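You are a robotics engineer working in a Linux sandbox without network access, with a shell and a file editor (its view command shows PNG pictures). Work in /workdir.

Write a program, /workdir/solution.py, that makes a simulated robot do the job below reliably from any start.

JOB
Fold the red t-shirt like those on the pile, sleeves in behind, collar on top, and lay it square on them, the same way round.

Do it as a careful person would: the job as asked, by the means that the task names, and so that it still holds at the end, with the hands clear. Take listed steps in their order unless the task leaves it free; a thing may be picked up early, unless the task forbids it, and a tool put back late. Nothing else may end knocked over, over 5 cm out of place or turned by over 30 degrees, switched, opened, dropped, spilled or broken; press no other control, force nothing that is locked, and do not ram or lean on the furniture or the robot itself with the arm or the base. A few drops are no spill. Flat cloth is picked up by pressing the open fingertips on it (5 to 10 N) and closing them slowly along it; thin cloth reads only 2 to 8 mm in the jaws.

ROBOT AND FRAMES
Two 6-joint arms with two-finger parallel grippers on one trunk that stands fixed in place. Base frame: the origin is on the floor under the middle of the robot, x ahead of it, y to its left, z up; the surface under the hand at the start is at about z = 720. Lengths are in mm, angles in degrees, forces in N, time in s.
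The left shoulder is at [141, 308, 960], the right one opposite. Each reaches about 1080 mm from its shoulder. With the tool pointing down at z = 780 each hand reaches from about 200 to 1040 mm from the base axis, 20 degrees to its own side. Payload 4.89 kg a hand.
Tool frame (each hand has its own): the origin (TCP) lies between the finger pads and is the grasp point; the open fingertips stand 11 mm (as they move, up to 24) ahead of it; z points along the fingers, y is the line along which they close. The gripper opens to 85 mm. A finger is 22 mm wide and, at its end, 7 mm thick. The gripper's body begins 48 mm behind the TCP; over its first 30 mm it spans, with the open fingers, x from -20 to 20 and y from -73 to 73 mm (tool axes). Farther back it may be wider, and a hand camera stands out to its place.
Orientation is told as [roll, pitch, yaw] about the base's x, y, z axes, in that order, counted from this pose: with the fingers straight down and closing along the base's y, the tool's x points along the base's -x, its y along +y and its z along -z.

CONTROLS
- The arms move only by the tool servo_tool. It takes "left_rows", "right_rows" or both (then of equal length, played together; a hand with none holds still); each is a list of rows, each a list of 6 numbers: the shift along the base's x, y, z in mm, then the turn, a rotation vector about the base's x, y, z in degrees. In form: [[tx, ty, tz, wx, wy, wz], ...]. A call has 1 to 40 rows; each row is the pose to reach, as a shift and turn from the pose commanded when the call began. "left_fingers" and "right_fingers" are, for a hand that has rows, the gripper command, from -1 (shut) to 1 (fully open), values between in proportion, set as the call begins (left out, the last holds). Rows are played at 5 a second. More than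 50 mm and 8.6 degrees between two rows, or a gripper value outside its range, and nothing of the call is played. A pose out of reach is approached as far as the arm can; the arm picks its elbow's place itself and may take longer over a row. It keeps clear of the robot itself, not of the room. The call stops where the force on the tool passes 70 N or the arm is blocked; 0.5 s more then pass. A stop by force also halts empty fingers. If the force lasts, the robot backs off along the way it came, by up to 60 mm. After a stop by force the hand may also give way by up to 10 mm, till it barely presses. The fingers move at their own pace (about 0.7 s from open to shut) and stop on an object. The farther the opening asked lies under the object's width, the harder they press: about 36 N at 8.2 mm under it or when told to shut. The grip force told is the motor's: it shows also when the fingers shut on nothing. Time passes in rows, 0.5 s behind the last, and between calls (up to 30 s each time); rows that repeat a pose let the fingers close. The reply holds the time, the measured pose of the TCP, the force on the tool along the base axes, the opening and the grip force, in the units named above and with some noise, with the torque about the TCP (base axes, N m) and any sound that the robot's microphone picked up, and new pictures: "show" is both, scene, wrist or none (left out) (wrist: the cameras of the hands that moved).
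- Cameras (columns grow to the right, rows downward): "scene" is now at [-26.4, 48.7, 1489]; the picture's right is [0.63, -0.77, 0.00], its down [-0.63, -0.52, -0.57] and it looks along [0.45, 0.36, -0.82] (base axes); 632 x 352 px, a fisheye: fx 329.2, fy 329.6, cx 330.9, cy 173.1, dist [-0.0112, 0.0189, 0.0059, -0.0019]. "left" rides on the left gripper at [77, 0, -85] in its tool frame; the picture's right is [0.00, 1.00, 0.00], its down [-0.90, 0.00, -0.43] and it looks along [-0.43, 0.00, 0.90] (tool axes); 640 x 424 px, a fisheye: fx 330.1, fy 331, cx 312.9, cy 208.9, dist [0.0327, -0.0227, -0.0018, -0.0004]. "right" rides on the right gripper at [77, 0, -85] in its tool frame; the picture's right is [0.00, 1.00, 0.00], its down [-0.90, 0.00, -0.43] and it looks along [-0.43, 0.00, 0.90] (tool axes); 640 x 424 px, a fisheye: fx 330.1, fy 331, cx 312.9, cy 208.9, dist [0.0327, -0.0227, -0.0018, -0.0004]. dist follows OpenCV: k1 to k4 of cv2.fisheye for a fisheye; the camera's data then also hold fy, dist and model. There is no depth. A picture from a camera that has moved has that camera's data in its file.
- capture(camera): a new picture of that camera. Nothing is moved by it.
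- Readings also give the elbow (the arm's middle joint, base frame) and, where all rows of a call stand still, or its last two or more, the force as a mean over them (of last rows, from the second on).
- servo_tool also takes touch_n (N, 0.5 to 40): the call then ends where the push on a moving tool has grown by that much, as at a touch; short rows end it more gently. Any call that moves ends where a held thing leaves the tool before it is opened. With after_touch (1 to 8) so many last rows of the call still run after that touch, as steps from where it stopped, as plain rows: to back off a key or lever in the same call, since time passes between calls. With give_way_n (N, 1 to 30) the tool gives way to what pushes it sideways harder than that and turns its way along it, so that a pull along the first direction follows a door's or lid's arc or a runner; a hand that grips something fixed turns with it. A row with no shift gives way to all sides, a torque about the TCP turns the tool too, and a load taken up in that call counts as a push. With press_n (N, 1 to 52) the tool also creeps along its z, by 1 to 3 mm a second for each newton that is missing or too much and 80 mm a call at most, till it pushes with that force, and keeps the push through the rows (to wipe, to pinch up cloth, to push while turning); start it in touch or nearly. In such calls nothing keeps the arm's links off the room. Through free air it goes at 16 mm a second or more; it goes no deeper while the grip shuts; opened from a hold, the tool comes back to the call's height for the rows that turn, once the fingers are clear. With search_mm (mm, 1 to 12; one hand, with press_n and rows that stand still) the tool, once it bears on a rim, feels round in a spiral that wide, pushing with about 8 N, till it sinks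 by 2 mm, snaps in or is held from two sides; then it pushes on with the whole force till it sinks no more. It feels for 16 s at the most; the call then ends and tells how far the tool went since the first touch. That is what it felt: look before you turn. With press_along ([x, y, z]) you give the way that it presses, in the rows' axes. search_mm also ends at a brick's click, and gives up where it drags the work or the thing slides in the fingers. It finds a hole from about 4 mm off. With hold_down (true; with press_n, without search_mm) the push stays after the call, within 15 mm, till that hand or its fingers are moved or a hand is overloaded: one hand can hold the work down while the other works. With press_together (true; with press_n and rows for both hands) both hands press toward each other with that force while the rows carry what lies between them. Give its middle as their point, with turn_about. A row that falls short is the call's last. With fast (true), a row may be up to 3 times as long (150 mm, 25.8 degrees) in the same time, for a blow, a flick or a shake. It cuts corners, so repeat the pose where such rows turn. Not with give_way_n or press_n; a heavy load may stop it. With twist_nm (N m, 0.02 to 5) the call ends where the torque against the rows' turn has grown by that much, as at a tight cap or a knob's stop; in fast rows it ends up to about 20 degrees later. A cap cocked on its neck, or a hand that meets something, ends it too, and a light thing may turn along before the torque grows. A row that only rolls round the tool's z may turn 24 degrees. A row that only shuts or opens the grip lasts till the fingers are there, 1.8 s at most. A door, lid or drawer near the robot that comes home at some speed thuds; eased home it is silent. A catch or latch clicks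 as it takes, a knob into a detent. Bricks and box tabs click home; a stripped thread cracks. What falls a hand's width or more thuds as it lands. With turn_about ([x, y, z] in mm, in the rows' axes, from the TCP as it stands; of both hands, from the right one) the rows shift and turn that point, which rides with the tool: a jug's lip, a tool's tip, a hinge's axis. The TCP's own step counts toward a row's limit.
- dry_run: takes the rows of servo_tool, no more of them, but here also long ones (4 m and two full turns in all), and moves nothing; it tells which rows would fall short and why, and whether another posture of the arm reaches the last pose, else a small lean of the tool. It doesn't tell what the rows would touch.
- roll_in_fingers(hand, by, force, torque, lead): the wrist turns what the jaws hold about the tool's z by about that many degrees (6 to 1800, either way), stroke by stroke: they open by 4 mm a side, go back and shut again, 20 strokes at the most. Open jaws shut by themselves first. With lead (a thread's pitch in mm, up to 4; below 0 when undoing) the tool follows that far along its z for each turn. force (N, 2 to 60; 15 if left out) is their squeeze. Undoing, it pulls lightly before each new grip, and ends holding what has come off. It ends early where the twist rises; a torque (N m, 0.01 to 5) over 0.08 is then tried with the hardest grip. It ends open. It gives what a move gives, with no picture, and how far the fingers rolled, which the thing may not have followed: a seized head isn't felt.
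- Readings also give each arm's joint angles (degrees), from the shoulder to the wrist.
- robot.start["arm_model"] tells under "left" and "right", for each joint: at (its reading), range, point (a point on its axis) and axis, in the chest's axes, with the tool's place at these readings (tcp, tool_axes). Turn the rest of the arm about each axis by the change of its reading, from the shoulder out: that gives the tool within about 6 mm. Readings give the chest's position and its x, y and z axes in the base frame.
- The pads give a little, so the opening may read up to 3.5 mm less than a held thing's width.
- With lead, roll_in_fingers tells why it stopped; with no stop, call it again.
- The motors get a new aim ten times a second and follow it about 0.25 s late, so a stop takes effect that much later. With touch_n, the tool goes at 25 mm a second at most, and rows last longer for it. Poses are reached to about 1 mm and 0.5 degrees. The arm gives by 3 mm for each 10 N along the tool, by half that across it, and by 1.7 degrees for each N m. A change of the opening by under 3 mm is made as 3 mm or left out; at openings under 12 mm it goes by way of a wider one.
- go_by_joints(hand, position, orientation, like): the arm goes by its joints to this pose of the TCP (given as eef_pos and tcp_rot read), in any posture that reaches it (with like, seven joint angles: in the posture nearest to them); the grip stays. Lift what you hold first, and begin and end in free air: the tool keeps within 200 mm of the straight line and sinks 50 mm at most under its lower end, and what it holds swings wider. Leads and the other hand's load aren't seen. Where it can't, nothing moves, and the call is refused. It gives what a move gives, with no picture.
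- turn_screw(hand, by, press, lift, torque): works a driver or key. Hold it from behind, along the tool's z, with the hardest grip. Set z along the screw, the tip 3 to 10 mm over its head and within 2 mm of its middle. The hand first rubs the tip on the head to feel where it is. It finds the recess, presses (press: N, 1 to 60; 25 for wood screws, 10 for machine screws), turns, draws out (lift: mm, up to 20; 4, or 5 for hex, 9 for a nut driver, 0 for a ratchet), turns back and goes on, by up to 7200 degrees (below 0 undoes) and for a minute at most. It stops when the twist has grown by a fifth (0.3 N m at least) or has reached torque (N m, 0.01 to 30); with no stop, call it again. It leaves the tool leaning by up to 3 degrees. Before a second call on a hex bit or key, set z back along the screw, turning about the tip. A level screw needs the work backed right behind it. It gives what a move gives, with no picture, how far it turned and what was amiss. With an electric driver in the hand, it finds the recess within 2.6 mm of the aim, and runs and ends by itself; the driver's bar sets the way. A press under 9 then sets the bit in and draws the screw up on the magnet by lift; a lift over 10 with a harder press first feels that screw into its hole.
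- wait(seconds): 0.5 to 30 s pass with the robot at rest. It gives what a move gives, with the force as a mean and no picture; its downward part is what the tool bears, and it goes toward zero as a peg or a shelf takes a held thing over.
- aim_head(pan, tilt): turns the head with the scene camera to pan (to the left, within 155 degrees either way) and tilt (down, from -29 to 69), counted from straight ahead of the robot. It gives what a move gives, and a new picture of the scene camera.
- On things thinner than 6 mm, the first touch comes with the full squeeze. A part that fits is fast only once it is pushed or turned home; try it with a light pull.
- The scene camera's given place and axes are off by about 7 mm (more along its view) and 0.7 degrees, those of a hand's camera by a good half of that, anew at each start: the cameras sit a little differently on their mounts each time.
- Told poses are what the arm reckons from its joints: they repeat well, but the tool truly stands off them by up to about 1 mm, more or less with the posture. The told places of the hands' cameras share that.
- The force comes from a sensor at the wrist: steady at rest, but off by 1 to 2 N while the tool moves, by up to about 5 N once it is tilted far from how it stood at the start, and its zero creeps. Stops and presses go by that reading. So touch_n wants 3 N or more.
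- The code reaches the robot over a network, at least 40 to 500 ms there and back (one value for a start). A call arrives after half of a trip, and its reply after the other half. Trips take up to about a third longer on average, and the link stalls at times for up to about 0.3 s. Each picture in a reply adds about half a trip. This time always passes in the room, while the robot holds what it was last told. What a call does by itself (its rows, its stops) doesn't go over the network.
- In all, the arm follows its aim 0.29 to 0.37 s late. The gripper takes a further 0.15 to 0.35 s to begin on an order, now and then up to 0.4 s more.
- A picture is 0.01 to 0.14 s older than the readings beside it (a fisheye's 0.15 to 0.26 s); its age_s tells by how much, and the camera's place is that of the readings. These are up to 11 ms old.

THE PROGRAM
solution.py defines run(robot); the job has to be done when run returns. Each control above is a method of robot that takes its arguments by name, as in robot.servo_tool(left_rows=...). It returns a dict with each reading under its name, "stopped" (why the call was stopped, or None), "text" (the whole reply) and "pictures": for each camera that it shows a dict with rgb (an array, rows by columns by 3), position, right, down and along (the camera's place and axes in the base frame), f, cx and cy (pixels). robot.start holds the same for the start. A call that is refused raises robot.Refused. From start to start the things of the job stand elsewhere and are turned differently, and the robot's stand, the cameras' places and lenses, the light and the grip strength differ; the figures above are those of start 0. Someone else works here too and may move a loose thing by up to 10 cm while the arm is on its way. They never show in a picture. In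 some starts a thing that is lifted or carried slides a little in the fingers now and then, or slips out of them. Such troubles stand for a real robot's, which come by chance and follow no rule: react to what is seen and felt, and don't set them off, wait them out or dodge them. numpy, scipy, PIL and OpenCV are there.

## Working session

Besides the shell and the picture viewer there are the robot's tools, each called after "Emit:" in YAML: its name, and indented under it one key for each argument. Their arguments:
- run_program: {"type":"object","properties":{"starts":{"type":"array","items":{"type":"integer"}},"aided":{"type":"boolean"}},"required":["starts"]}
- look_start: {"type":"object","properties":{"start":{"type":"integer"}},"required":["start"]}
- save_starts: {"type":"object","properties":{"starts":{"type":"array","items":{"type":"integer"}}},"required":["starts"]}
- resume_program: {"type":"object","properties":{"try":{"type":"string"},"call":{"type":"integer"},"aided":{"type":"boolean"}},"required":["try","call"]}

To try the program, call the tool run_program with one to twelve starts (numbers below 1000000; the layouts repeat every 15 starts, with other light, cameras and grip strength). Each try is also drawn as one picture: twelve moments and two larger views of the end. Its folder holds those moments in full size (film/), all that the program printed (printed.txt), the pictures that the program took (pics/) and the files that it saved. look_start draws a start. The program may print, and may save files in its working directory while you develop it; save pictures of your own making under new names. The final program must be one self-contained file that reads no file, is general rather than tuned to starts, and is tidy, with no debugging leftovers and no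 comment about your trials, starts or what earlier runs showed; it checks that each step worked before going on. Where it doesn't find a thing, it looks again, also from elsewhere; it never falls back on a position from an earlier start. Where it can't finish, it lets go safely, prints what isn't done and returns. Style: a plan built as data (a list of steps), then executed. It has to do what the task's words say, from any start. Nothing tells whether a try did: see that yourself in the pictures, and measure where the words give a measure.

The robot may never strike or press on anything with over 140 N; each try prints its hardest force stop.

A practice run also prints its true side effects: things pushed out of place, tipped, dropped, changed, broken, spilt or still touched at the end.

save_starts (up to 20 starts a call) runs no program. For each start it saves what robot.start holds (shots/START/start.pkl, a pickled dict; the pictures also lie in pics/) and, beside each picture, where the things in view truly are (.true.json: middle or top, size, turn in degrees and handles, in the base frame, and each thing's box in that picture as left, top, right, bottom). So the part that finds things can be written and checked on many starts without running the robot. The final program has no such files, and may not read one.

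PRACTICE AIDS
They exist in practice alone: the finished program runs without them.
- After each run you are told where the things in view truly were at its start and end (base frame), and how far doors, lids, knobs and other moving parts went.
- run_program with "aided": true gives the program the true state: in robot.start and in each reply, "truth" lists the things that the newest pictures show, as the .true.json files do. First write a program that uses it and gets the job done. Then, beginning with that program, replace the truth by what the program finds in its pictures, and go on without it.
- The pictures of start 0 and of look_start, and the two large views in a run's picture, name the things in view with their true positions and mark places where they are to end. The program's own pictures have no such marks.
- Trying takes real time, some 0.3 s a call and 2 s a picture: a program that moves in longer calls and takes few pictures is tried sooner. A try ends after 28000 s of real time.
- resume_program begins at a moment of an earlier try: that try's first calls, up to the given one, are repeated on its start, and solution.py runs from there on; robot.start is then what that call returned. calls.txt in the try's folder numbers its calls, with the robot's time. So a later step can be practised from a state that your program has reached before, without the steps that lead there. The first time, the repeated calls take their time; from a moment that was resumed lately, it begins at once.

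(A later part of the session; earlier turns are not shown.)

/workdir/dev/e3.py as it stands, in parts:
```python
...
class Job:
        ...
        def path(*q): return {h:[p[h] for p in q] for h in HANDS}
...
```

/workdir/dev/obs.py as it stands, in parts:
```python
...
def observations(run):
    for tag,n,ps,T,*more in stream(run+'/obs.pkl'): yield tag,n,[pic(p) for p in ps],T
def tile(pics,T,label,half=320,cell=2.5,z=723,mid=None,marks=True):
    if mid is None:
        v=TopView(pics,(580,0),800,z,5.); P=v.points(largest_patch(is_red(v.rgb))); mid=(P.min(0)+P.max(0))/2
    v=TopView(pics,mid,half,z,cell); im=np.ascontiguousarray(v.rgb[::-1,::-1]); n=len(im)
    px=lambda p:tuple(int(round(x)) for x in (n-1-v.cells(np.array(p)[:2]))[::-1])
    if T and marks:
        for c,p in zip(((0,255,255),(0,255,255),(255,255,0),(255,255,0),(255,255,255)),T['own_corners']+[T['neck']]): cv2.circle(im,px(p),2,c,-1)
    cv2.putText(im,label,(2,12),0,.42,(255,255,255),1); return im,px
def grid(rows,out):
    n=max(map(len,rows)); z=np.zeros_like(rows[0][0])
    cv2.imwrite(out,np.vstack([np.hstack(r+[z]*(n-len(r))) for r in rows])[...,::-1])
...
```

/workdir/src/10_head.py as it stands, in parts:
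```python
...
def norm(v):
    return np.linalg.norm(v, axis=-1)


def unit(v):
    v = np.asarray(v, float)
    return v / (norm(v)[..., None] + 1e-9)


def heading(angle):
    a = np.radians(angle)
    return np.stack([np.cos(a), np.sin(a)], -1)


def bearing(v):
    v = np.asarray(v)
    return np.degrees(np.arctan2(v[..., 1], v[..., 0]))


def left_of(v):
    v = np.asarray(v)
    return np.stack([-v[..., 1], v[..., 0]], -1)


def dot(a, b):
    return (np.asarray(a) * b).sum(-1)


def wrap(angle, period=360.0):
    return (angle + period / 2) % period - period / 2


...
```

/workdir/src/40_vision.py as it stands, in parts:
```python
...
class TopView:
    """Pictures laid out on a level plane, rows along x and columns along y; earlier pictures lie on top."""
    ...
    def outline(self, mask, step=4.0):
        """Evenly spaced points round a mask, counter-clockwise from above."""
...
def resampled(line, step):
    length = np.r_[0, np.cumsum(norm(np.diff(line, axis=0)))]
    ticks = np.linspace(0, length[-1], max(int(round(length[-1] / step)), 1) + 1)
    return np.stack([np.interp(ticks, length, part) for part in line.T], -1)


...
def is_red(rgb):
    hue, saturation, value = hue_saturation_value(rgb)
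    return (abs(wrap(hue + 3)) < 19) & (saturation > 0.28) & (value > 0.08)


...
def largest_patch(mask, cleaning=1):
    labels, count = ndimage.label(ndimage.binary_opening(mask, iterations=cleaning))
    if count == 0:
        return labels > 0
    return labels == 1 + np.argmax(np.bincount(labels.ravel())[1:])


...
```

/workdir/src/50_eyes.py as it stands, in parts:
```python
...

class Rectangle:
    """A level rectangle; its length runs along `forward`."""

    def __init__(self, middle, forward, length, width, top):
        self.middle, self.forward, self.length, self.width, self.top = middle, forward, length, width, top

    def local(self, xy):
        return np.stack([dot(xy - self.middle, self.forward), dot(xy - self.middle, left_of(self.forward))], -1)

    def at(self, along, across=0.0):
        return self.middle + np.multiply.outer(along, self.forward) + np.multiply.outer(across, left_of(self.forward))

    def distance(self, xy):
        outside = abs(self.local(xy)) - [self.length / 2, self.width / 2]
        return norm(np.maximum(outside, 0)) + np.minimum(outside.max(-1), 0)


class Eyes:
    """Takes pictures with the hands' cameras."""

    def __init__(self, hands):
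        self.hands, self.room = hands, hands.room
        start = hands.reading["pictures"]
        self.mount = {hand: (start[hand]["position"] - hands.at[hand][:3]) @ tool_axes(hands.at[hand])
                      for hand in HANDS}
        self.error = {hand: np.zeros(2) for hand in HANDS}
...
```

View /workdir/view/a.png

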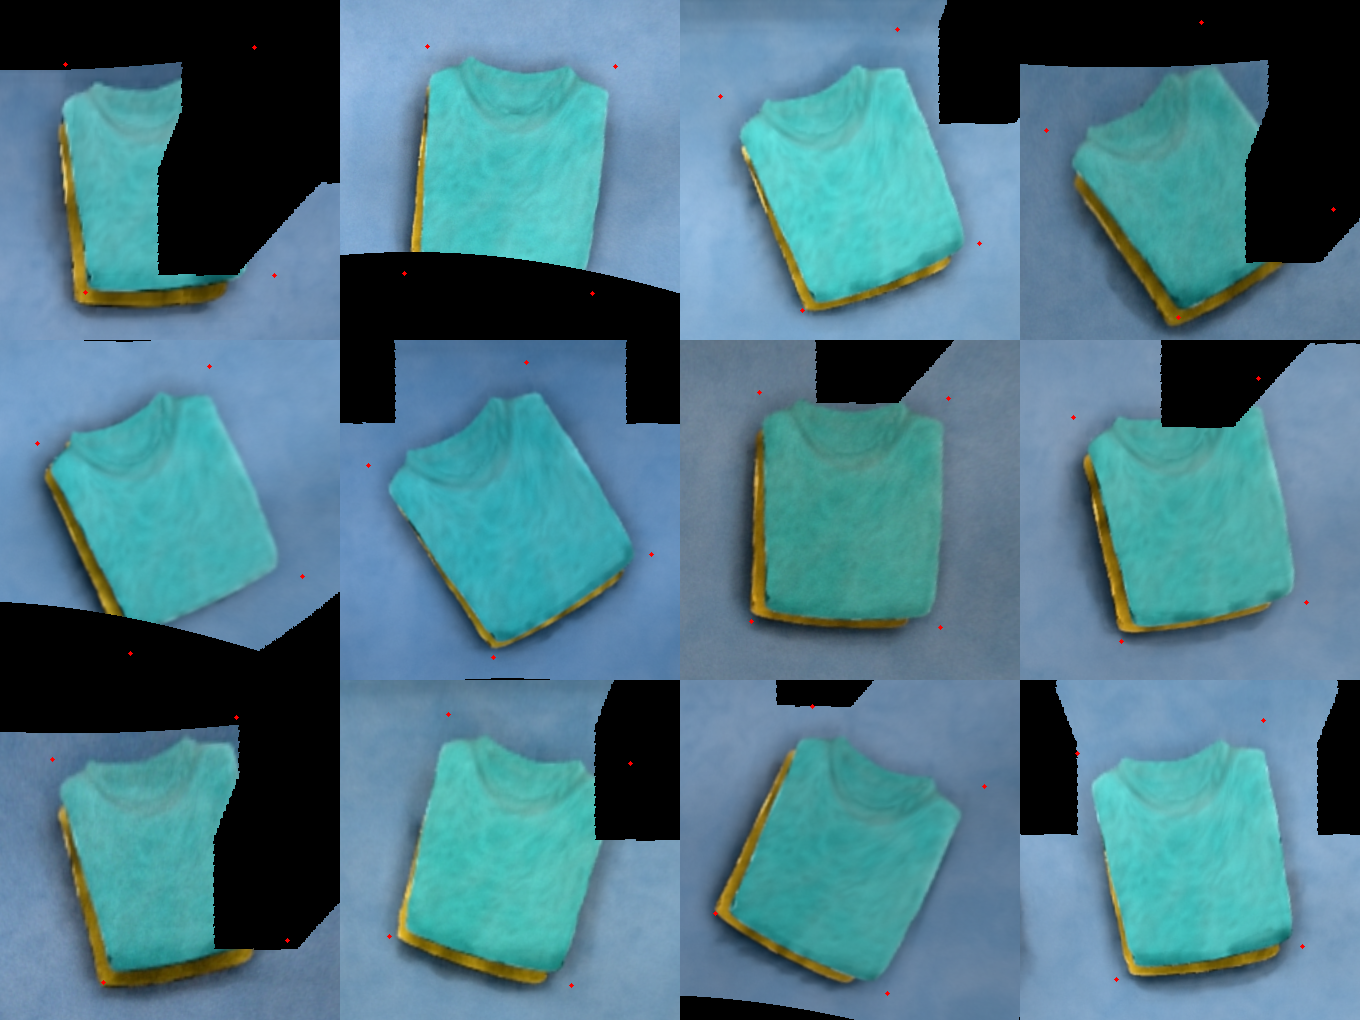

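```bash
cd /workdir && cat > src/45_shapes.py <<'EOF'


# ---------------------------------------------------------------- shapes

class Frame:
    """A place on the table with a direction: `along` runs that way and `across` to its left."""

    def __init__(self, origin, forward):
        self.origin, self.forward = np.asarray(origin, float), np.asarray(forward, float)

    def local(self, xy):
        return np.stack([dot(xy - self.origin, self.forward), dot(xy - self.origin, left_of(self.forward))], -1)

    def at(self, along, across=0.0):
        along, across = np.asarray(along)[..., None], np.asarray(across)[..., None]
        return self.origin + along * self.forward + across * left_of(self.forward)


class Rectangle(Frame):
    def __init__(self, middle, forward, length, width):
        super().__init__(middle, forward)
        self.size = np.array([length, width])

    def distance(self, xy):
        outside = abs(self.local(xy)) - self.size / 2
        return norm(np.maximum(outside, 0)) + np.minimum(outside.max(-1), 0)

    def corners(self):
        return self.at(*(self.size / 2 * [[1, 1], [-1, 1], [-1, -1], [1, -1]]).T)

    def facing(self, direction):
        """The same rectangle, with the side that lies most nearly that way as its front."""
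        turns = int(np.round(wrap(bearing(direction) - bearing(self.forward)) / 90))
        return Rectangle(self.origin, heading(bearing(self.forward) + 90 * turns), *np.roll(self.size, turns))

    @staticmethod
    def fitted(ring, slack=3.0):
        """The rectangle that most of an outline runs along."""
        middle, size, angle = cv2.minAreaRect(ring.astype(np.float32))
        fit = optimize.least_squares(lambda q: Rectangle(q[:2], heading(q[2]), *q[3:]).distance(ring),
                                     np.r_[middle, angle, size], loss="soft_l1", f_scale=slack).x
        return Rectangle(fit[:2], heading(fit[2]), *fit[3:])


class Outline:
    """A closed, counter-clockwise line of points STEP apart."""

    STEP = 4.0

    def __init__(self, ring):
        self.ring, self.tree = ring, cKDTree(ring)
        self.outward = -left_of(unit(np.roll(ring, -2, 0) - np.roll(ring, 2, 0)))
        self.before = bearing(np.roll(ring, 2, 0) - np.roll(ring, 10, 0))
        self.after = bearing(np.roll(ring, -10, 0) - np.roll(ring, -2, 0))
        self.turn = wrap(bearing(np.roll(ring, -7, 0) - ring) - bearing(ring - np.roll(ring, 7, 0)))
        self.corners = np.flatnonzero((self.turn > 35) & (self.turn == ndimage.maximum_filter1d(self.turn, 11, mode="wrap")))

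    def nearest(self, xy):
        return self.ring[self.tree.query(xy)[1]]

    def farthest(self, direction):
        return self.ring[np.argmax(self.ring @ direction)]


class Pattern:
    """The outline of the shirt lying flat, in a frame that runs from the middle of the hem to the collar."""

    HEM, ARMPIT, CUFF, TIP, HORN, NAPE = np.array([(0, 160), (262, 160), (238, 203), (320, 250), (428, 54), (412, 0)], float)

    def __init__(self):
        half = [("hem", (0, 0), self.HEM), ("side", self.HEM, self.ARMPIT - (40, 0)),
                ("cuff", self.CUFF, self.TIP), ("shoulder", self.TIP, self.HORN), ("neck", self.HORN, self.NAPE)]
        points, outward, parts = [], [], []
        for (name, start, end), side in itertools.product(half, (1, -1)):
            line = resampled(np.array([start, end], float), 9.0)
            points.append((line[1:] + line[:-1]) / 2 * (1, side))
            outward += [left_of(unit(line[-1] - line[0])) * (1, side)] * len(points[-1])
            parts += [(name, side)] * len(points[-1])
        self.points, self.outward, self.parts = np.vstack(points), np.array(outward), parts

    def chosen(self, names, sides=(1, -1)):
        return np.array([name in names and side in sides for name, side in self.parts])

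    def _agreement(self, outline, origins, angles, use):
        frames = Frame(origins[:, None], heading(angles)[:, None])
        points = frames.at(*self.points[use].T)
        outward = frames.at(*self.outward[use].T) - frames.origin
        distance, index = outline.tree.query(points)
        facing = np.clip((dot(outward, outline.outward[index]) - 0.6) / 0.25, 0, 1)
        return points, outward, dot(outline.ring[index] - points, outward), distance, facing

    def agreement(self, outline, frame, use, slack=8.0):
        """Which share of these parts of the pattern runs along the outline."""
        *_, distance, facing = self._agreement(outline, frame.origin[None], bearing(frame.forward)[None], use)
        return float(np.mean(facing * np.exp(-(distance / slack) ** 4)))

    def match(self, outline, anchors, use):
        """Lay parts of the pattern on the outline, trying each anchor on each corner. Gives the best frame and score."""
        origins, angles = [], []
        for (anchor, before, after), corner in itertools.product(anchors, outline.corners):
            for angle in (outline.before[corner] - bearing(anchor - before), outline.after[corner] - bearing(after - anchor)):
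                origins.append(outline.ring[corner] - Frame((0, 0), heading(angle)).at(*anchor))
                angles.append(angle)
        if not angles:
            return Frame(outline.ring[0], (1, 0)), 0.0
        origins, angles = np.array(origins), np.array(angles)
        for slack in (25, 20, 15, 12, 9, 7, 7):
            points, outward, off, distance, facing = self._agreement(outline, origins, angles, use)
            weight = facing * np.exp(-(distance / slack) ** 2)
            effect = np.dstack([outward, dot(left_of(points - origins[:, None]), outward) / 200])
            normal = np.einsum("hn,hni,hnj->hij", weight, effect, effect) + 0.3 * np.eye(3)
            step = np.linalg.solve(normal, np.einsum("hn,hni,hn->hi", weight, effect, off)[..., None])[..., 0]
            origins, angles = origins + step[:, :2], angles + np.degrees(step[:, 2] / 200)
        *_, distance, facing = self._agreement(outline, origins, angles, use)
        scores = np.mean(facing * np.exp(-(distance / 8.0) ** 4), 1)
        best = np.argmax(scores)
        return Frame(origins[best], heading(angles[best])), float(scores[best])

    @staticmethod
    def _anchor(corner, toward_hem, toward_neck, side):
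        corner, before, after = (np.array(p) * (1, side) for p in (corner, toward_neck, toward_hem))
        return (corner, before, after) if side > 0 else (corner, after, before)

    def find_hem(self, outline):
        anchors = [self._anchor(self.HEM, (0, 0), self.ARMPIT, side) for side in (1, -1)]
        return self.match(outline, anchors, self.chosen(("hem", "side")))

    def find_sleeve(self, outline):
        """The frame, score and side of the sleeve that best shows with its shoulder and the neck."""
        found = []
        for side in (1, -1):
            use = self.chosen(("cuff", "shoulder"), (side,)) | self.chosen(("neck",))
            anchors = [self._anchor(self.TIP, self.CUFF, self.HORN, side), self._anchor(self.CUFF, self.ARMPIT, self.TIP, side)]
            found.append(self.match(outline, anchors, use) + (side,))
        return max(found, key=lambda match: match[1])
EOF
python3 - <<'EOF'
import re
p='/workdir/src/50_eyes.py'; s=open(p).read()
a=s.index('class Rectangle'); b=s.index('class Eyes'); open(p,'w').write(s[:a]+s[b:])
EOF
cat > dev/r1.py <<'EOF'
import sys,time; sys.path.insert(0,'/workdir/dev')
from obs import *
P=Pattern(); tiles=[]
for r in sys.argv[2:]:
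    for tag,n,ps,T in observations(r):
        if tag=='heap' or tag in('top5','top6','top7') and '13' in r: continue
        v=TopView(ps,(580,0),800,723,2.); m=ndimage.binary_fill_holes(largest_patch(is_red(v.rgb))); O=Outline(v.outline(m))
        t=time.time(); fh,sh=P.find_hem(O); fs,ss,side=P.find_sleeve(O); t=time.time()-t
        C=np.array(T['own_corners'])[:,:2]
        eh=norm(fh.at(np.zeros(2),np.array([160,-160]))[:,None]-C[:2]).min(1).max(); es=norm(fs.at(*(P.TIP*(1,side)))-C[2:]).min()
        im,px=tile(ps,T,f"{r.split('start')[1]} {tag} H{sh:.2f}/{eh:.0f} S{ss:.2f}/{es:.0f}",300,2.8)
        for f,s,c,use in((fh,sh,(0,255,0),P.chosen(('hem','side'))),(fs,ss,(255,255,255),P.chosen(('cuff','shoulder'),(side,))|P.chosen(('neck',)))):
            if s>.55:
                for q in f.at(*P.points[use].T): cv2.circle(im,px(q),0,c,-1)
        tiles.append((sh,ss,eh,es,im,tag))
print(t)
print('hem',[(round(a[0],2),round(a[2])) for a in sorted(tiles,key=lambda a:-a[0])[:60]])
rest=[a for a in tiles if a[0]<.72]; rest.sort(key=lambda a:-a[1]); print('sleeve',[(round(a[1],2),round(a[3]),a[5]) for a in rest])
ims=[a[4] for a in rest][:48]; grid([ims[i:i+8] for i in range(0,len(ims),8)],sys.argv[1])
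EOF
python3 dev/r1.py view/a.png runs/005_start*
```

```text
0.02561044692993164
hem [(0.99, 8), (0.98, 3), (0.98, 5), (0.98, 5), (0.98, 5), (0.98, 9), (0.98, 8), (0.97, 4), (0.97, 7), (0.96, 13), (0.96, 20), (0.96, 12), (0.96, 9), (0.95, 15), (0.95, 15), (0.94, 6), (0.94, 5), (0.93, 20), (0.93, 13), (0.93, 14), (0.93, 19), (0.92, 22), (0.91, 9), (0.91, 14), (0.91, 11), (0.88, 323), (0.88, 321), (0.88, 27), (0.67, 11), (0.57, 309), (0.57, 62), (0.53, 155), (0.52, 298), (0.52, 327), (0.52, 224), (0.51, 243), (0.5, 208), (0.5, 207), (0.49, 249), (0.49, 234), (0.49, 236), (0.49, 158), (0.48, 241), (0.48, 239), (0.48, 309), (0.48, 419), (0.48, 339), (0.48, 182), (0.47, 240), (0.47, 438), (0.47, 256), (0.47, 64), (0.47, 184), (0.47, 301), (0.47, 241), (0.47, 433), (0.46, 37), (0.46, 247), (0.46, 273), (0.45, 334)]
sleeve [(0.97, 9, 'diag2'), (0.95, 11, 'diag2'), (0.95, 10, 'diag2'), (0.94, 8, 'diag3'), (0.92, 10, 'diag4'), (0.92, 12, 'diag2'), (0.91, 7, 'diag4'), (0.89, 14, 'diag2'), (0.8, 14, 'diag2'), (0.79, 8, 'diag2'), (0.79, 314, 'top7'), (0.76, 174, 'one3'), (0.75, 82, 'one1'), (0.75, 71, 'one1'), (0.74, 122, 'one1'), (0.74, 13, 'one5'), (0.74, 15, 'diag4'), (0.74, 92, 'diag6'), (0.73, 109, 'one2'), (0.73, 128, 'one1'), (0.72, 19, 'diag2'), (0.72, 8, 'top4'), (0.71, 78, 'one1'), (0.71, 291, 'one1'), (0.71, 43, 'one7'), (0.71, 99, 'one1'), (0.7, 51, 'top3'), (0.7, 334, 'diag4'), (0.7, 89, 'one3'), (0.69, 260, 'one1'), (0.69, 18, 'one1'), (0.69, 79, 'one5'), (0.69, 48, 'diag4'), (0.68, 173, 'top4'), (0.67, 47, 'one1'), (0.67, 33, 'one1'), (0.65, 24, 'one1'), (0.65, 106, 'one8'), (0.65, 38, 'one1'), (0.64, 49, 'one1'), (0.64, 199, 'one1'), (0.64, 137, 'one1'), (0.64, 252, 'one1'), (0.64, 24, 'diag2'), (0.63, 132, 'one1'), (0.62, 254, 'one1'), (0.62, 157, 'one1'), (0.62, 16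, 'top7'), (0.62, 28, 'one7'), (0.61, 194, 'one1'), (0.6, 38, 'one1'), (0.6, 205, 'one3'), (0.59, 94, 'one3'), (0.58, 167, 'one2'), (0.56, 42, 'one1'), (0.54, 30, 'top6'), (0.53, 59, 'one3')]
```

View /workdir/view/a.png

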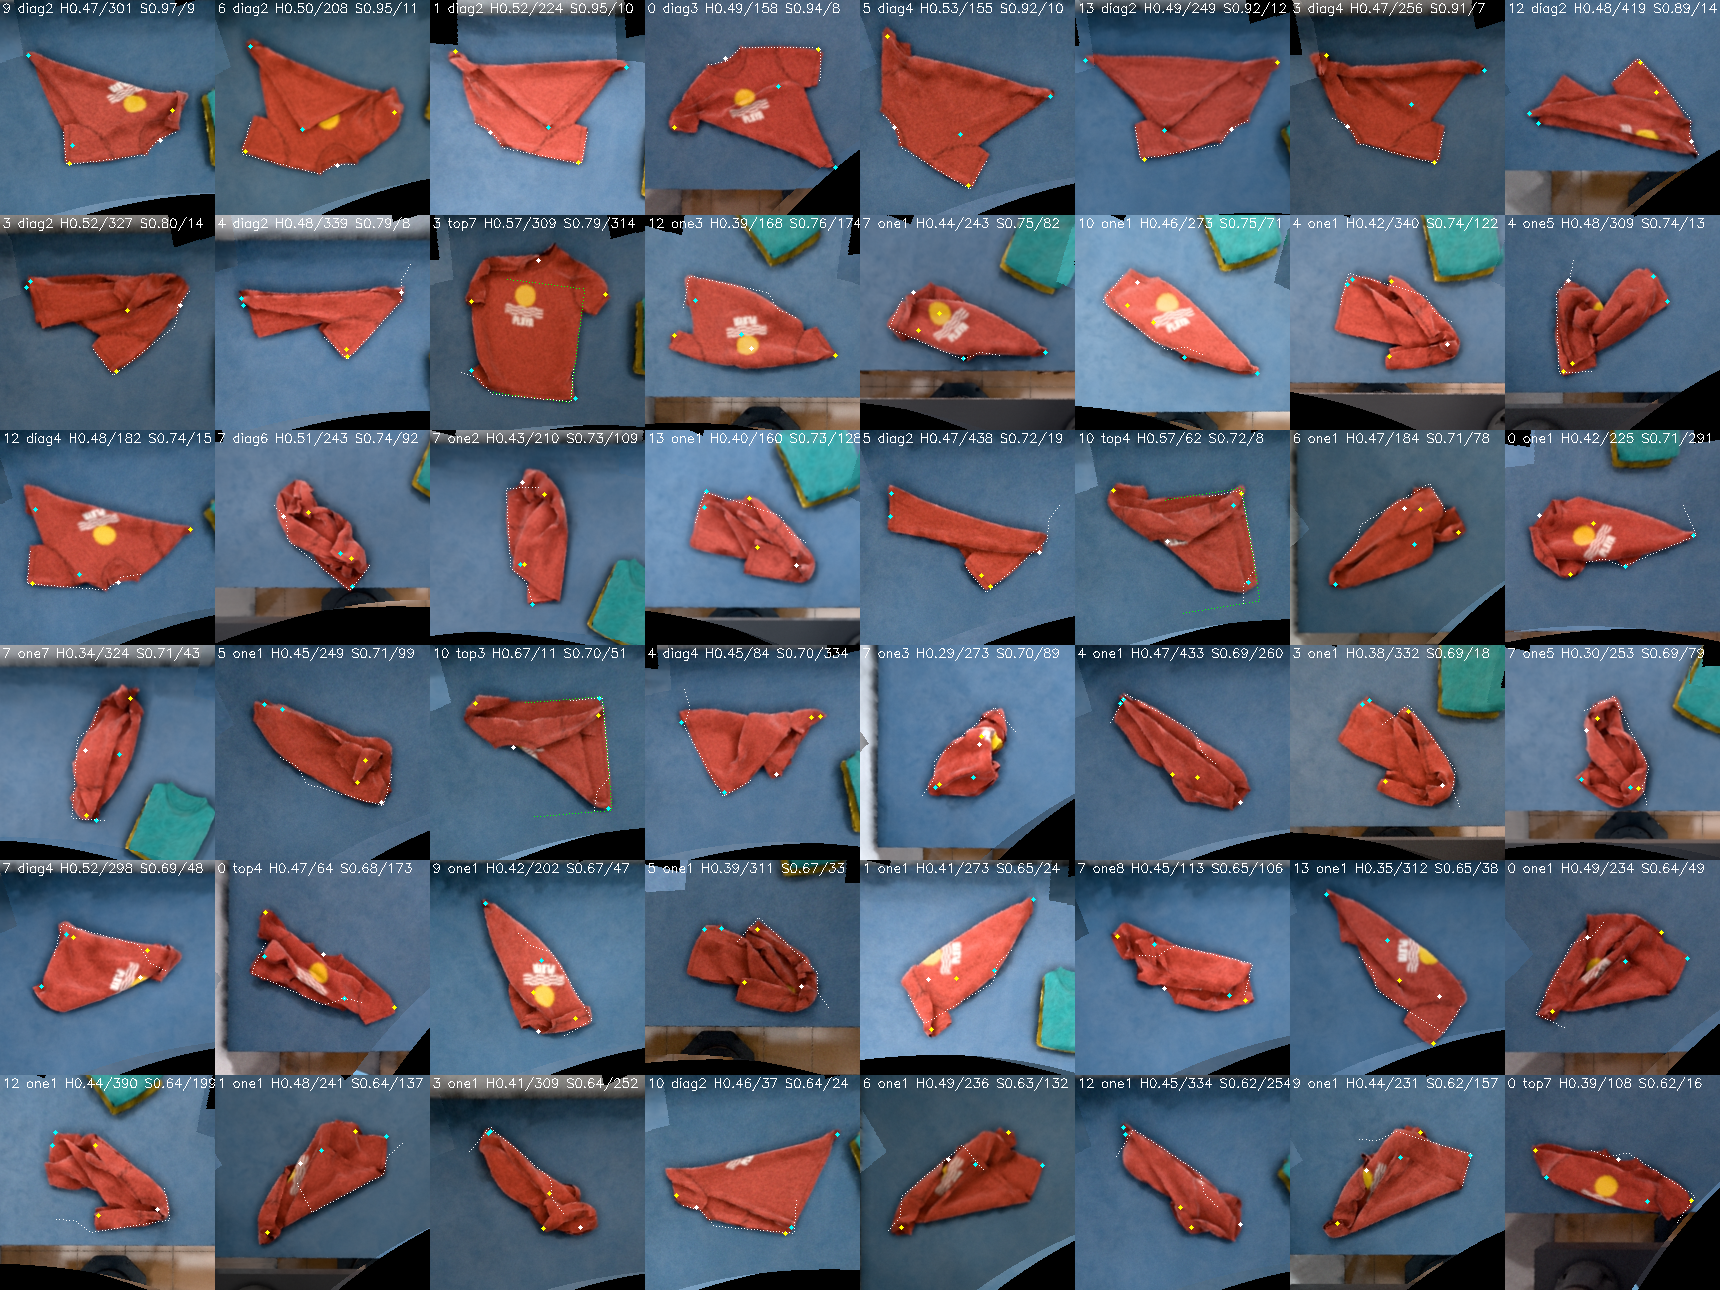

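```bash
cd /workdir && grep -v "joints allow" runs/005_start10/log.txt | cut -c1-260 | sed -n 24,125p | grep -v capture
```

```text
every row is in reach
every row is in reach
#22 [67] t=32.1 heap n=6 fast=True left_fingers=1.0 right_fingers=1.0  |l 643 229 1219.8 r -12 0 10 F -1 1 0 w85.3 |r 612 -43 1220.0 r 16 -7 9 F 1 -0 -0 w85.3
obs heap [728. 140.] area 36412 {'name': 'red t-shirt', 'centre': [735.0, 131.0, 746.0], 'corners': [[659.0, 65.0, 751.0], [815.0, 22.0, 727.0], [789.0, 232.0, 728.0], [632.0, 187.0, 725.0]], 'top_z': 793.0, 'own_corners': [[751.0, 121.0, 721.0], [729.0, 184.0
lay_out 37 left [802.  32. 744. -61.   0.   0.] [ 779.   61. 1260.  -45.   18.   -9.] [397. 443. 752. -45.   0.   0.]
#25 [77] t=36.4 heap> n=8 fast=True left_fingers=0.06  |l 802 32 799.5 r -0 0 -62 F 0 0 -0 w45.1 |r 487 -467 1219.9 r 0 -0 -6 F 1 1 1 w85.3
#26 [81] t=37.5 heap> n=1   |l 802 32 769.4 r -0 0 -62 F -0 0 -0 w45.1
#27 [107] t=39.9 heap> n=7 touch_n=6 STOP row 7 (left hand): the force on the tool changed by as much as w |l 803 31 745.0 r -0 0 -62 F -1 -0 2 w45.6
#28 [151] t=42.7 heap> n=1 left_fingers=-1.0  |l 802 31 747.3 r 0 -0 -62 F -1 0 6 w4.3
#29 [281] t=49.6 heap> n=30   |l 396 443 752.4 r 0 -1 -45 F 1 -1 3 w4.1
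#30 [339] t=53.9 heap> n=9 left_fingers=0.06  |l 368 471 849.3 r 0 -0 -45 F -0 -0 0 w44.8
#31 [343] t=57.4 one1 n=10 fast=True left_fingers=1.0 right_fingers=1.0  |l 433 352 1218.9 r -12 0 28 F -0 0 0 w84.8 |r 489 92 1220.3 r 15 -7 27 F 2 -0 0 w85.3
obs one1 [502. 323.] area 61836 {'name': 'red t-shirt', 'centre': [511.0, 342.0, 731.0], 'corners': [[615.0, 140.0, 726.0], [683.0, 307.0, 728.0], [326.0, 502.0, 728.0], [312.0, 491.0, 728.0]], 'top_z': 761.0, 'own_corners': [[518.0, 251.0, 745.0], [615.0, 140
policy ends0 [np.float64(0.881769526931442), np.float64(19.452638168637435)] 407.191601092164
lay_out 38 left [608. 157. 744. -54.   0.   0.] [ 627.  151. 1260. -120.    0.    0.] [ 357. -317.  752. -120.    0.    0.]
#34 [356] t=62.2 one1> n=9 fast=True left_fingers=0.06  |l 607 157 799.6 r 0 -0 -54 F 0 -0 1 w44.8 |r 487 -467 1219.8 r 0 -0 -6 F 1 0 0 w85.3
#35 [357] t=63.3 one1> n=1   |l 607 157 767.9 r 0 -0 -54 F 0 -1 0 w44.8
#36 [372] t=65.6 one1> n=7 touch_n=6 STOP row 7 (left hand): the force on the tool changed by as much as w |l 607 157 744.5 r 0 -0 -54 F -1 0 2 w44.8
#37 [400] t=68.7 one1> n=1 left_fingers=-1.0  |l 607 157 746.3 r 0 -0 -54 F -1 -1 7 w3.2
#38 [496] t=75.6 one1> n=30   |l 356 -316 750.7 r -0 0 -120 F 0 1 0 w2.7
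#39 [517] t=78.9 one1> n=9 left_fingers=0.06  |l 337 -351 849.8 r -0 0 -120 F -0 0 -0 w45.1
#40 [522] t=83.3 one1 n=9 fast=True left_fingers=1.0 right_fingers=1.0  |l 424 1 1219.5 r -12 0 -15 F 0 0 -0 w85.3 |r 365 -214 1220.4 r 12 0 -15 F 1 0 -0 w85.3
obs one1 [ 493. -115.] area 53260 {'name': 'red t-shirt', 'centre': [484.0, -99.0, 736.0], 'corners': [[358.0, -332.0, 731.0], [646.0, 26.0, 723.0], [565.0, 97.0, 734.0], [348.0, -316.0, 723.0]], 'top_z': 764.0, 'own_corners': [[394.0, -124.0, 722.0], [349.0, 
policy ends [np.float64(41.037382916149795), np.float64(34.63397243347718)] 88.75246475450696
spread pinch room 33 {'left': array([ 563.74842828,   80.1300485 ,  744.        , -100.96684631,
          0.        ,    0.        ]), 'right': array([ 361.88979071, -311.80955569,  744.        , -102.67038537,
          0.        ,    0.        ])}
spread 37 [757.1272049  123.00256348] 105.0 [0.96592583 0.25881905] gap 440.866831248133
#43 [549] t=87.6 one1> n=8 fast=True left_fingers=0.06 right_fingers=0.06  |l 564 80 800.1 r -0 -0 -101 F -0 0 0 w45.1 |r 362 -311 800.9 r -0 0 -103 F 0 -0 1 w45.1
#44 [555] t=88.8 one1> n=1   |l 564 81 767.4 r 0 -0 -101 F -0 0 0 w45.1 |r 362 -311 768.3 r -0 0 -103 F 0 1 0 w45.1
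#45 [585] t=91.1 one1> n=7 touch_n=6 STOP row 7 (left hand): the force on the tool changed by as much as w |l 564 80 744.8 r -0 -0 -101 F 0 -0 2 w45.1
#46 [616] t=93.5 one1> n=7 touch_n=6 STOP row 7 (right hand): the force on the tool changed by as much as  |r 362 -311 741.8 r -0 0 -103 F 0 1 2 w45.1
#47 [645] t=95.2 one1> n=1 left_fingers=-1.0 right_fingers=-1.0 STOP row 1 (right hand): the force on the tool passed its limit at 70 |l 563 80 747.3 r -0 -0 -101 F -1 -0 4 w6.5 |r 362 -311 744.3 r 0 0 -103 F 0 1 1 w3.2
#48 [740] t=99.6 one1> n=13   |l 267 214 1158.1 r 0 0 -59 F -0 -1 -1 w3.5 |r 378 -203 1159.3 r -0 0 -61 F 0 1 0 w3.2
#49 [788] t=102.4 one1> n=5 touch_n=3.5 STOP row 5 (right hand): the force on the tool changed by as much as  |l 257 251 1158.9 r 0 0 -59 F 1 -3 -0 w3.5 |r 387 -240 1158.5 r -0 0 -61 F -0 3 -1 w3.2
stretched 493.77621054949
#50 [873] t=106.3 one1> n=15   |l 693 362 749.6 r -0 0 -59 F -1 -3 3 w3.5 |r 822 -116 750.4 r -0 0 -60 F -0 2 1 w3.2
#51 [928] t=111.5 one1> n=9 left_fingers=0.06 right_fingers=0.06  |l 732 372 849.5 r -0 0 -59 F 0 -0 -0 w45.1 |r 860 -104 850.6 r -0 0 -60 F 0 0 0 w44.8
#52 [935] t=114.9 diag2 n=9 fast=True left_fingers=1.0 right_fingers=1.0  |l 508 181 1219.4 r -12 0 8 F 0 -0 0 w85.3 |r 538 -40 1220.2 r 12 0 8 F 1 -0 -0 w84.8
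#55 [943] t=117.6 diag2 n=4 fast=True left_fingers=1.0 right_fingers=1.0  |l 619 208 1220.2 r -12 0 8 F -0 -0 -0 w85.3 |r 609 -45 1220.7 r 14 -5 8 F 1 0 0 w84.8
obs diag2 [709. 104.] area 74280 {'name': 'red t-shirt', 'centre': [702.0, 111.0, 726.0], 'corners': [[567.0, 1.0, 725.0], [845.0, -128.0, 738.0], [735.0, 342.0, 749.0], [640.0, 299.0, 735.0]], 'top_z': 750.0, 'own_corners': [[582.0, -4.0, 741.0], [841.0, -132
policy diag [np.float64(1.2747551374932276), np.float64(5.748992807311523)] 323.55679563254427
spread pinch room 35 {'left': array([678.52142637, 306.23785784, 744.        ,  23.87048743,
         0.        ,   0.        ]), 'right': array([581.89280378,  17.94606445, 744.        , -74.55867513,
         0.        ,   0.        ])}
spread 37 [797.1272049  163.00256348] 90.0 [1. 0.] gap 304.0546806782372
#58 [954] t=122.0 diag2> n=7 fast=True left_fingers=-0.06 right_fingers=-0.06  |l 678 307 799.7 r 0 0 24 F 0 -0 -0 w40.0 |r 583 19 800.3 r -0 0 -74 F 1 1 -0 w40.5
#59 [960] t=123.2 diag2> n=1   |l 679 307 769.1 r 0 0 24 F -0 -0 1 w40.0 |r 582 19 769.7 r -0 0 -74 F -0 1 0 w40.5
#60 [989] t=125.3 diag2> n=7 touch_n=6 STOP row 7 (left hand): the force on the tool changed by as much as w |l 679 307 747.9 r -0 0 24 F -1 0 3 w40.0
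#61 [1034] t=127.8 diag2> n=7 touch_n=6 STOP row 7 (right hand): the force on the tool changed by as much as  |r 583 20 746.7 r 0 0 -74 F -0 -0 2 w40.5
#62 [1078] t=129.7 diag2> n=1 left_fingers=-1.0 right_fingers=-1.0  |l 679 306 749.3 r -0 0 24 F 0 -1 4 w3.2 |r 583 20 748.4 r 0 0 -74 F 2 1 6 w3.5
#63 [1157] t=134.3 diag2> n=14   |l 308 310 1199.7 r -0 -0 42 F 0 -0 -0 w3.2 |r 307 15 1198.8 r -0 -0 -56 F 1 1 0 w3.5
#64 [1181] t=136.2 diag2> n=8 touch_n=3.5 STOP row 3 (left hand): the force on the tool changed by as much as w |l 308 324 1199.7 r -0 0 42 F -1 -3 -1 w3.2 |r 307 1 1198.6 r -0 0 -56 F -0 3 -0 w3.5
stretched 309.20099009749333
#65 [1254] t=139.7 diag2> n=9 fast=True show=scene  |l 306 318 1200.3 r 0 -0 43 F 0 -1 0 w3.2 |r 306 8 1200.9 r -0 -0 -56 F -0 2 -0 w3.5
#66 [1349] t=144.1 diag2> n=17   |l 796 318 750.4 r 0 0 43 F -2 -2 8 w3.2 |r 795 8 751.2 r -0 0 -56 F -2 3 6 w3.5
#67 [1447] t=148.7 diag2> n=9 left_fingers=0.06 right_fingers=0.06  |l 836 318 849.8 r 0 0 42 F -0 -1 -0 w44.8 |r 836 8 850.7 r -0 0 -56 F 0 0 0 w44.8
#68 [1488] t=153.0 top3 n=9 fast=True left_fingers=1.0 right_fingers=1.0  |l 512 252 1219.9 r -12 0 15 F -0 -0 0 w84.8 |r 552 18 1221.5 r 13 -2 14 F 1 -0 0 w84.8
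#71 [1495] t=155.8 top3 n=4 fast=True left_fingers=1.0 right_fingers=1.0  |l 597 278 1220.0 r -12 0 15 F -0 -0 0 w84.8 |r 582 -2 1221.3 r 16 -8 14 F 1 0 0 w84.8
obs top3 [698. 189.] area 72984 {'name': 'red t-shirt', 'centre': [741.0, 165.0, 729.0], 'corners': [[849.0, 17.0, 722.0], [853.0, 356.0, 724.0], [790.0, 396.0, 730.0], [541.0, -11.0, 732.0]], 'top_z': 756.0, 'own_corners': [[849.0, 17.0, 722.0], [540.0, -10.0
policy top [np.float64(14.456266982926484), np.float64(8.30964364771377)] 347.476617918386
spread pinch room 38 {'left': array([826.13049668, 357.08984312, 744.        , -48.90008401,
         0.        ,   0.        ]), 'right': array([801.97819397,  21.88057096, 744.        ,  10.41575336,
         0.        ,   0.        ])}
spread 35 [797.1272049  163.00256348] 90.0 [1. 0.] gap 336.0782496242624
#74 [1506] t=160.3 top3> n=8 fast=True left_fingers=-0.06 right_fingers=-0.06  |l 825 358 799.6 r 0 -0 -49 F -0 0 -0 w40.5 |r 802 21 801.0 r 0 -0 10 F -0 1 -0 w40.0
#75 [1513] t=161.5 top3> n=1   |l 825 358 769.0 r 0 -0 -49 F 0 0 0 w40.5 |r 801 22 770.5 r 0 -0 10 F 0 0 0 w40.0
#76 [1543] t=163.8 top3> n=7 touch_n=6 STOP row 7 (left hand): the force on the tool changed by as much as w |l 826 358 747.7 r 0 -0 -49 F -0 0 3 w40.5
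#77 [1578] t=166.1 top3> n=7 touch_n=6 STOP row 7 (right hand): the force on the tool changed by as much as  |r 801 22 749.0 r 0 -0 10 F -0 -0 2 w40.0
#78 [1622] t=167.8 top3> n=1 left_fingers=-1.0 right_fingers=-1.0  |l 825 358 748.8 r 0 -0 -49 F -1 -1 4 w3.5 |r 801 22 750.7 r 0 -0 10 F 0 -0 5 w4.1
#79 [1711] t=171.9 top3> n=16   |l 307 326 1199.0 r 0 0 -45 F 0 -1 0 w3.5 |r 307 -0 1198.7 r -0 -0 14 F 0 0 -1 w4.1
#80 [1740] t=174.3 top3> n=7 touch_n=3.5 STOP row 5 (right hand): the force on the tool changed by as much as  |l 307 354 1200.0 r 0 -0 -45 F 0 -3 -0 w3.5 |r 307 -30 1198.8 r -0 -0 14 F 0 3 -0 w4.1
stretched 370.5004681401571
#81 [1784] t=177.1 top3> n=9 fast=True show=scene  |l 308 349 1199.8 r -0 0 -44 F 0 -2 0 w3.5 |r 306 -22 1200.9 r 0 0 14 F 0 2 -0 w4.1
#82 [1831] t=181.6 top3> n=17   |l 797 348 748.9 r -0 0 -44 F -1 -2 0 w3.5 |r 796 -22 750.1 r 0 0 14 F -2 2 5 w4.1
#83 [1884] t=185.9 top3> n=9 left_fingers=0.06 right_fingers=0.06  |l 838 349 849.8 r -0 0 -44 F -0 -0 -0 w45.1 |r 837 -22 849.8 r 0 0 14 F 1 0 -0 w45.1
#84 [1888] t=189.6 top4 n=9 fast=True left_fingers=1.0 right_fingers=1.0  |l 514 253 1219.5 r -12 0 15 F -0 0 -0 w85.3 |r 553 19 1219.8 r 14 -2 15 F 1 -0 0 w85.3
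#87 [1897] t=192.3 top4 n=4 fast=True left_fingers=1.0 right_fingers=1.0  |l 605 239 1219.9 r -12 0 12 F 0 -0 0 w85.3 |r 595 -24 1220.3 r 15 -6 11 F 1 -0 -0 w85.3
obs top4 [699. 145.] area 72628 {'name': 'red t-shirt', 'centre': [726.0, 124.0, 731.0], 'corners': [[566.0, -60.0, 722.0], [839.0, -17.0, 731.0], [848.0, 324.0, 726.0], [762.0, 334.0, 727.0]], 'top_z': 759.0, 'own_corners': [[790.0, 3.0, 722.0], [575.0, -41.0
policy top [np.float64(7.033029788137026), np.float64(4.4420147789713)] 360.04999652825995
spread pinch room 38 {'left': array([820.24220022, 328.88217317, 744.        , -36.59256376,
         0.        ,   0.        ]), 'right': array([811.18050719, -11.12938709, 744.        ,  29.44359352,
         0.        ,   0.        ])}
spread 35 [797.1272049  163.00256348] 90.0 [1. 0.] gap 340.132291020189
```

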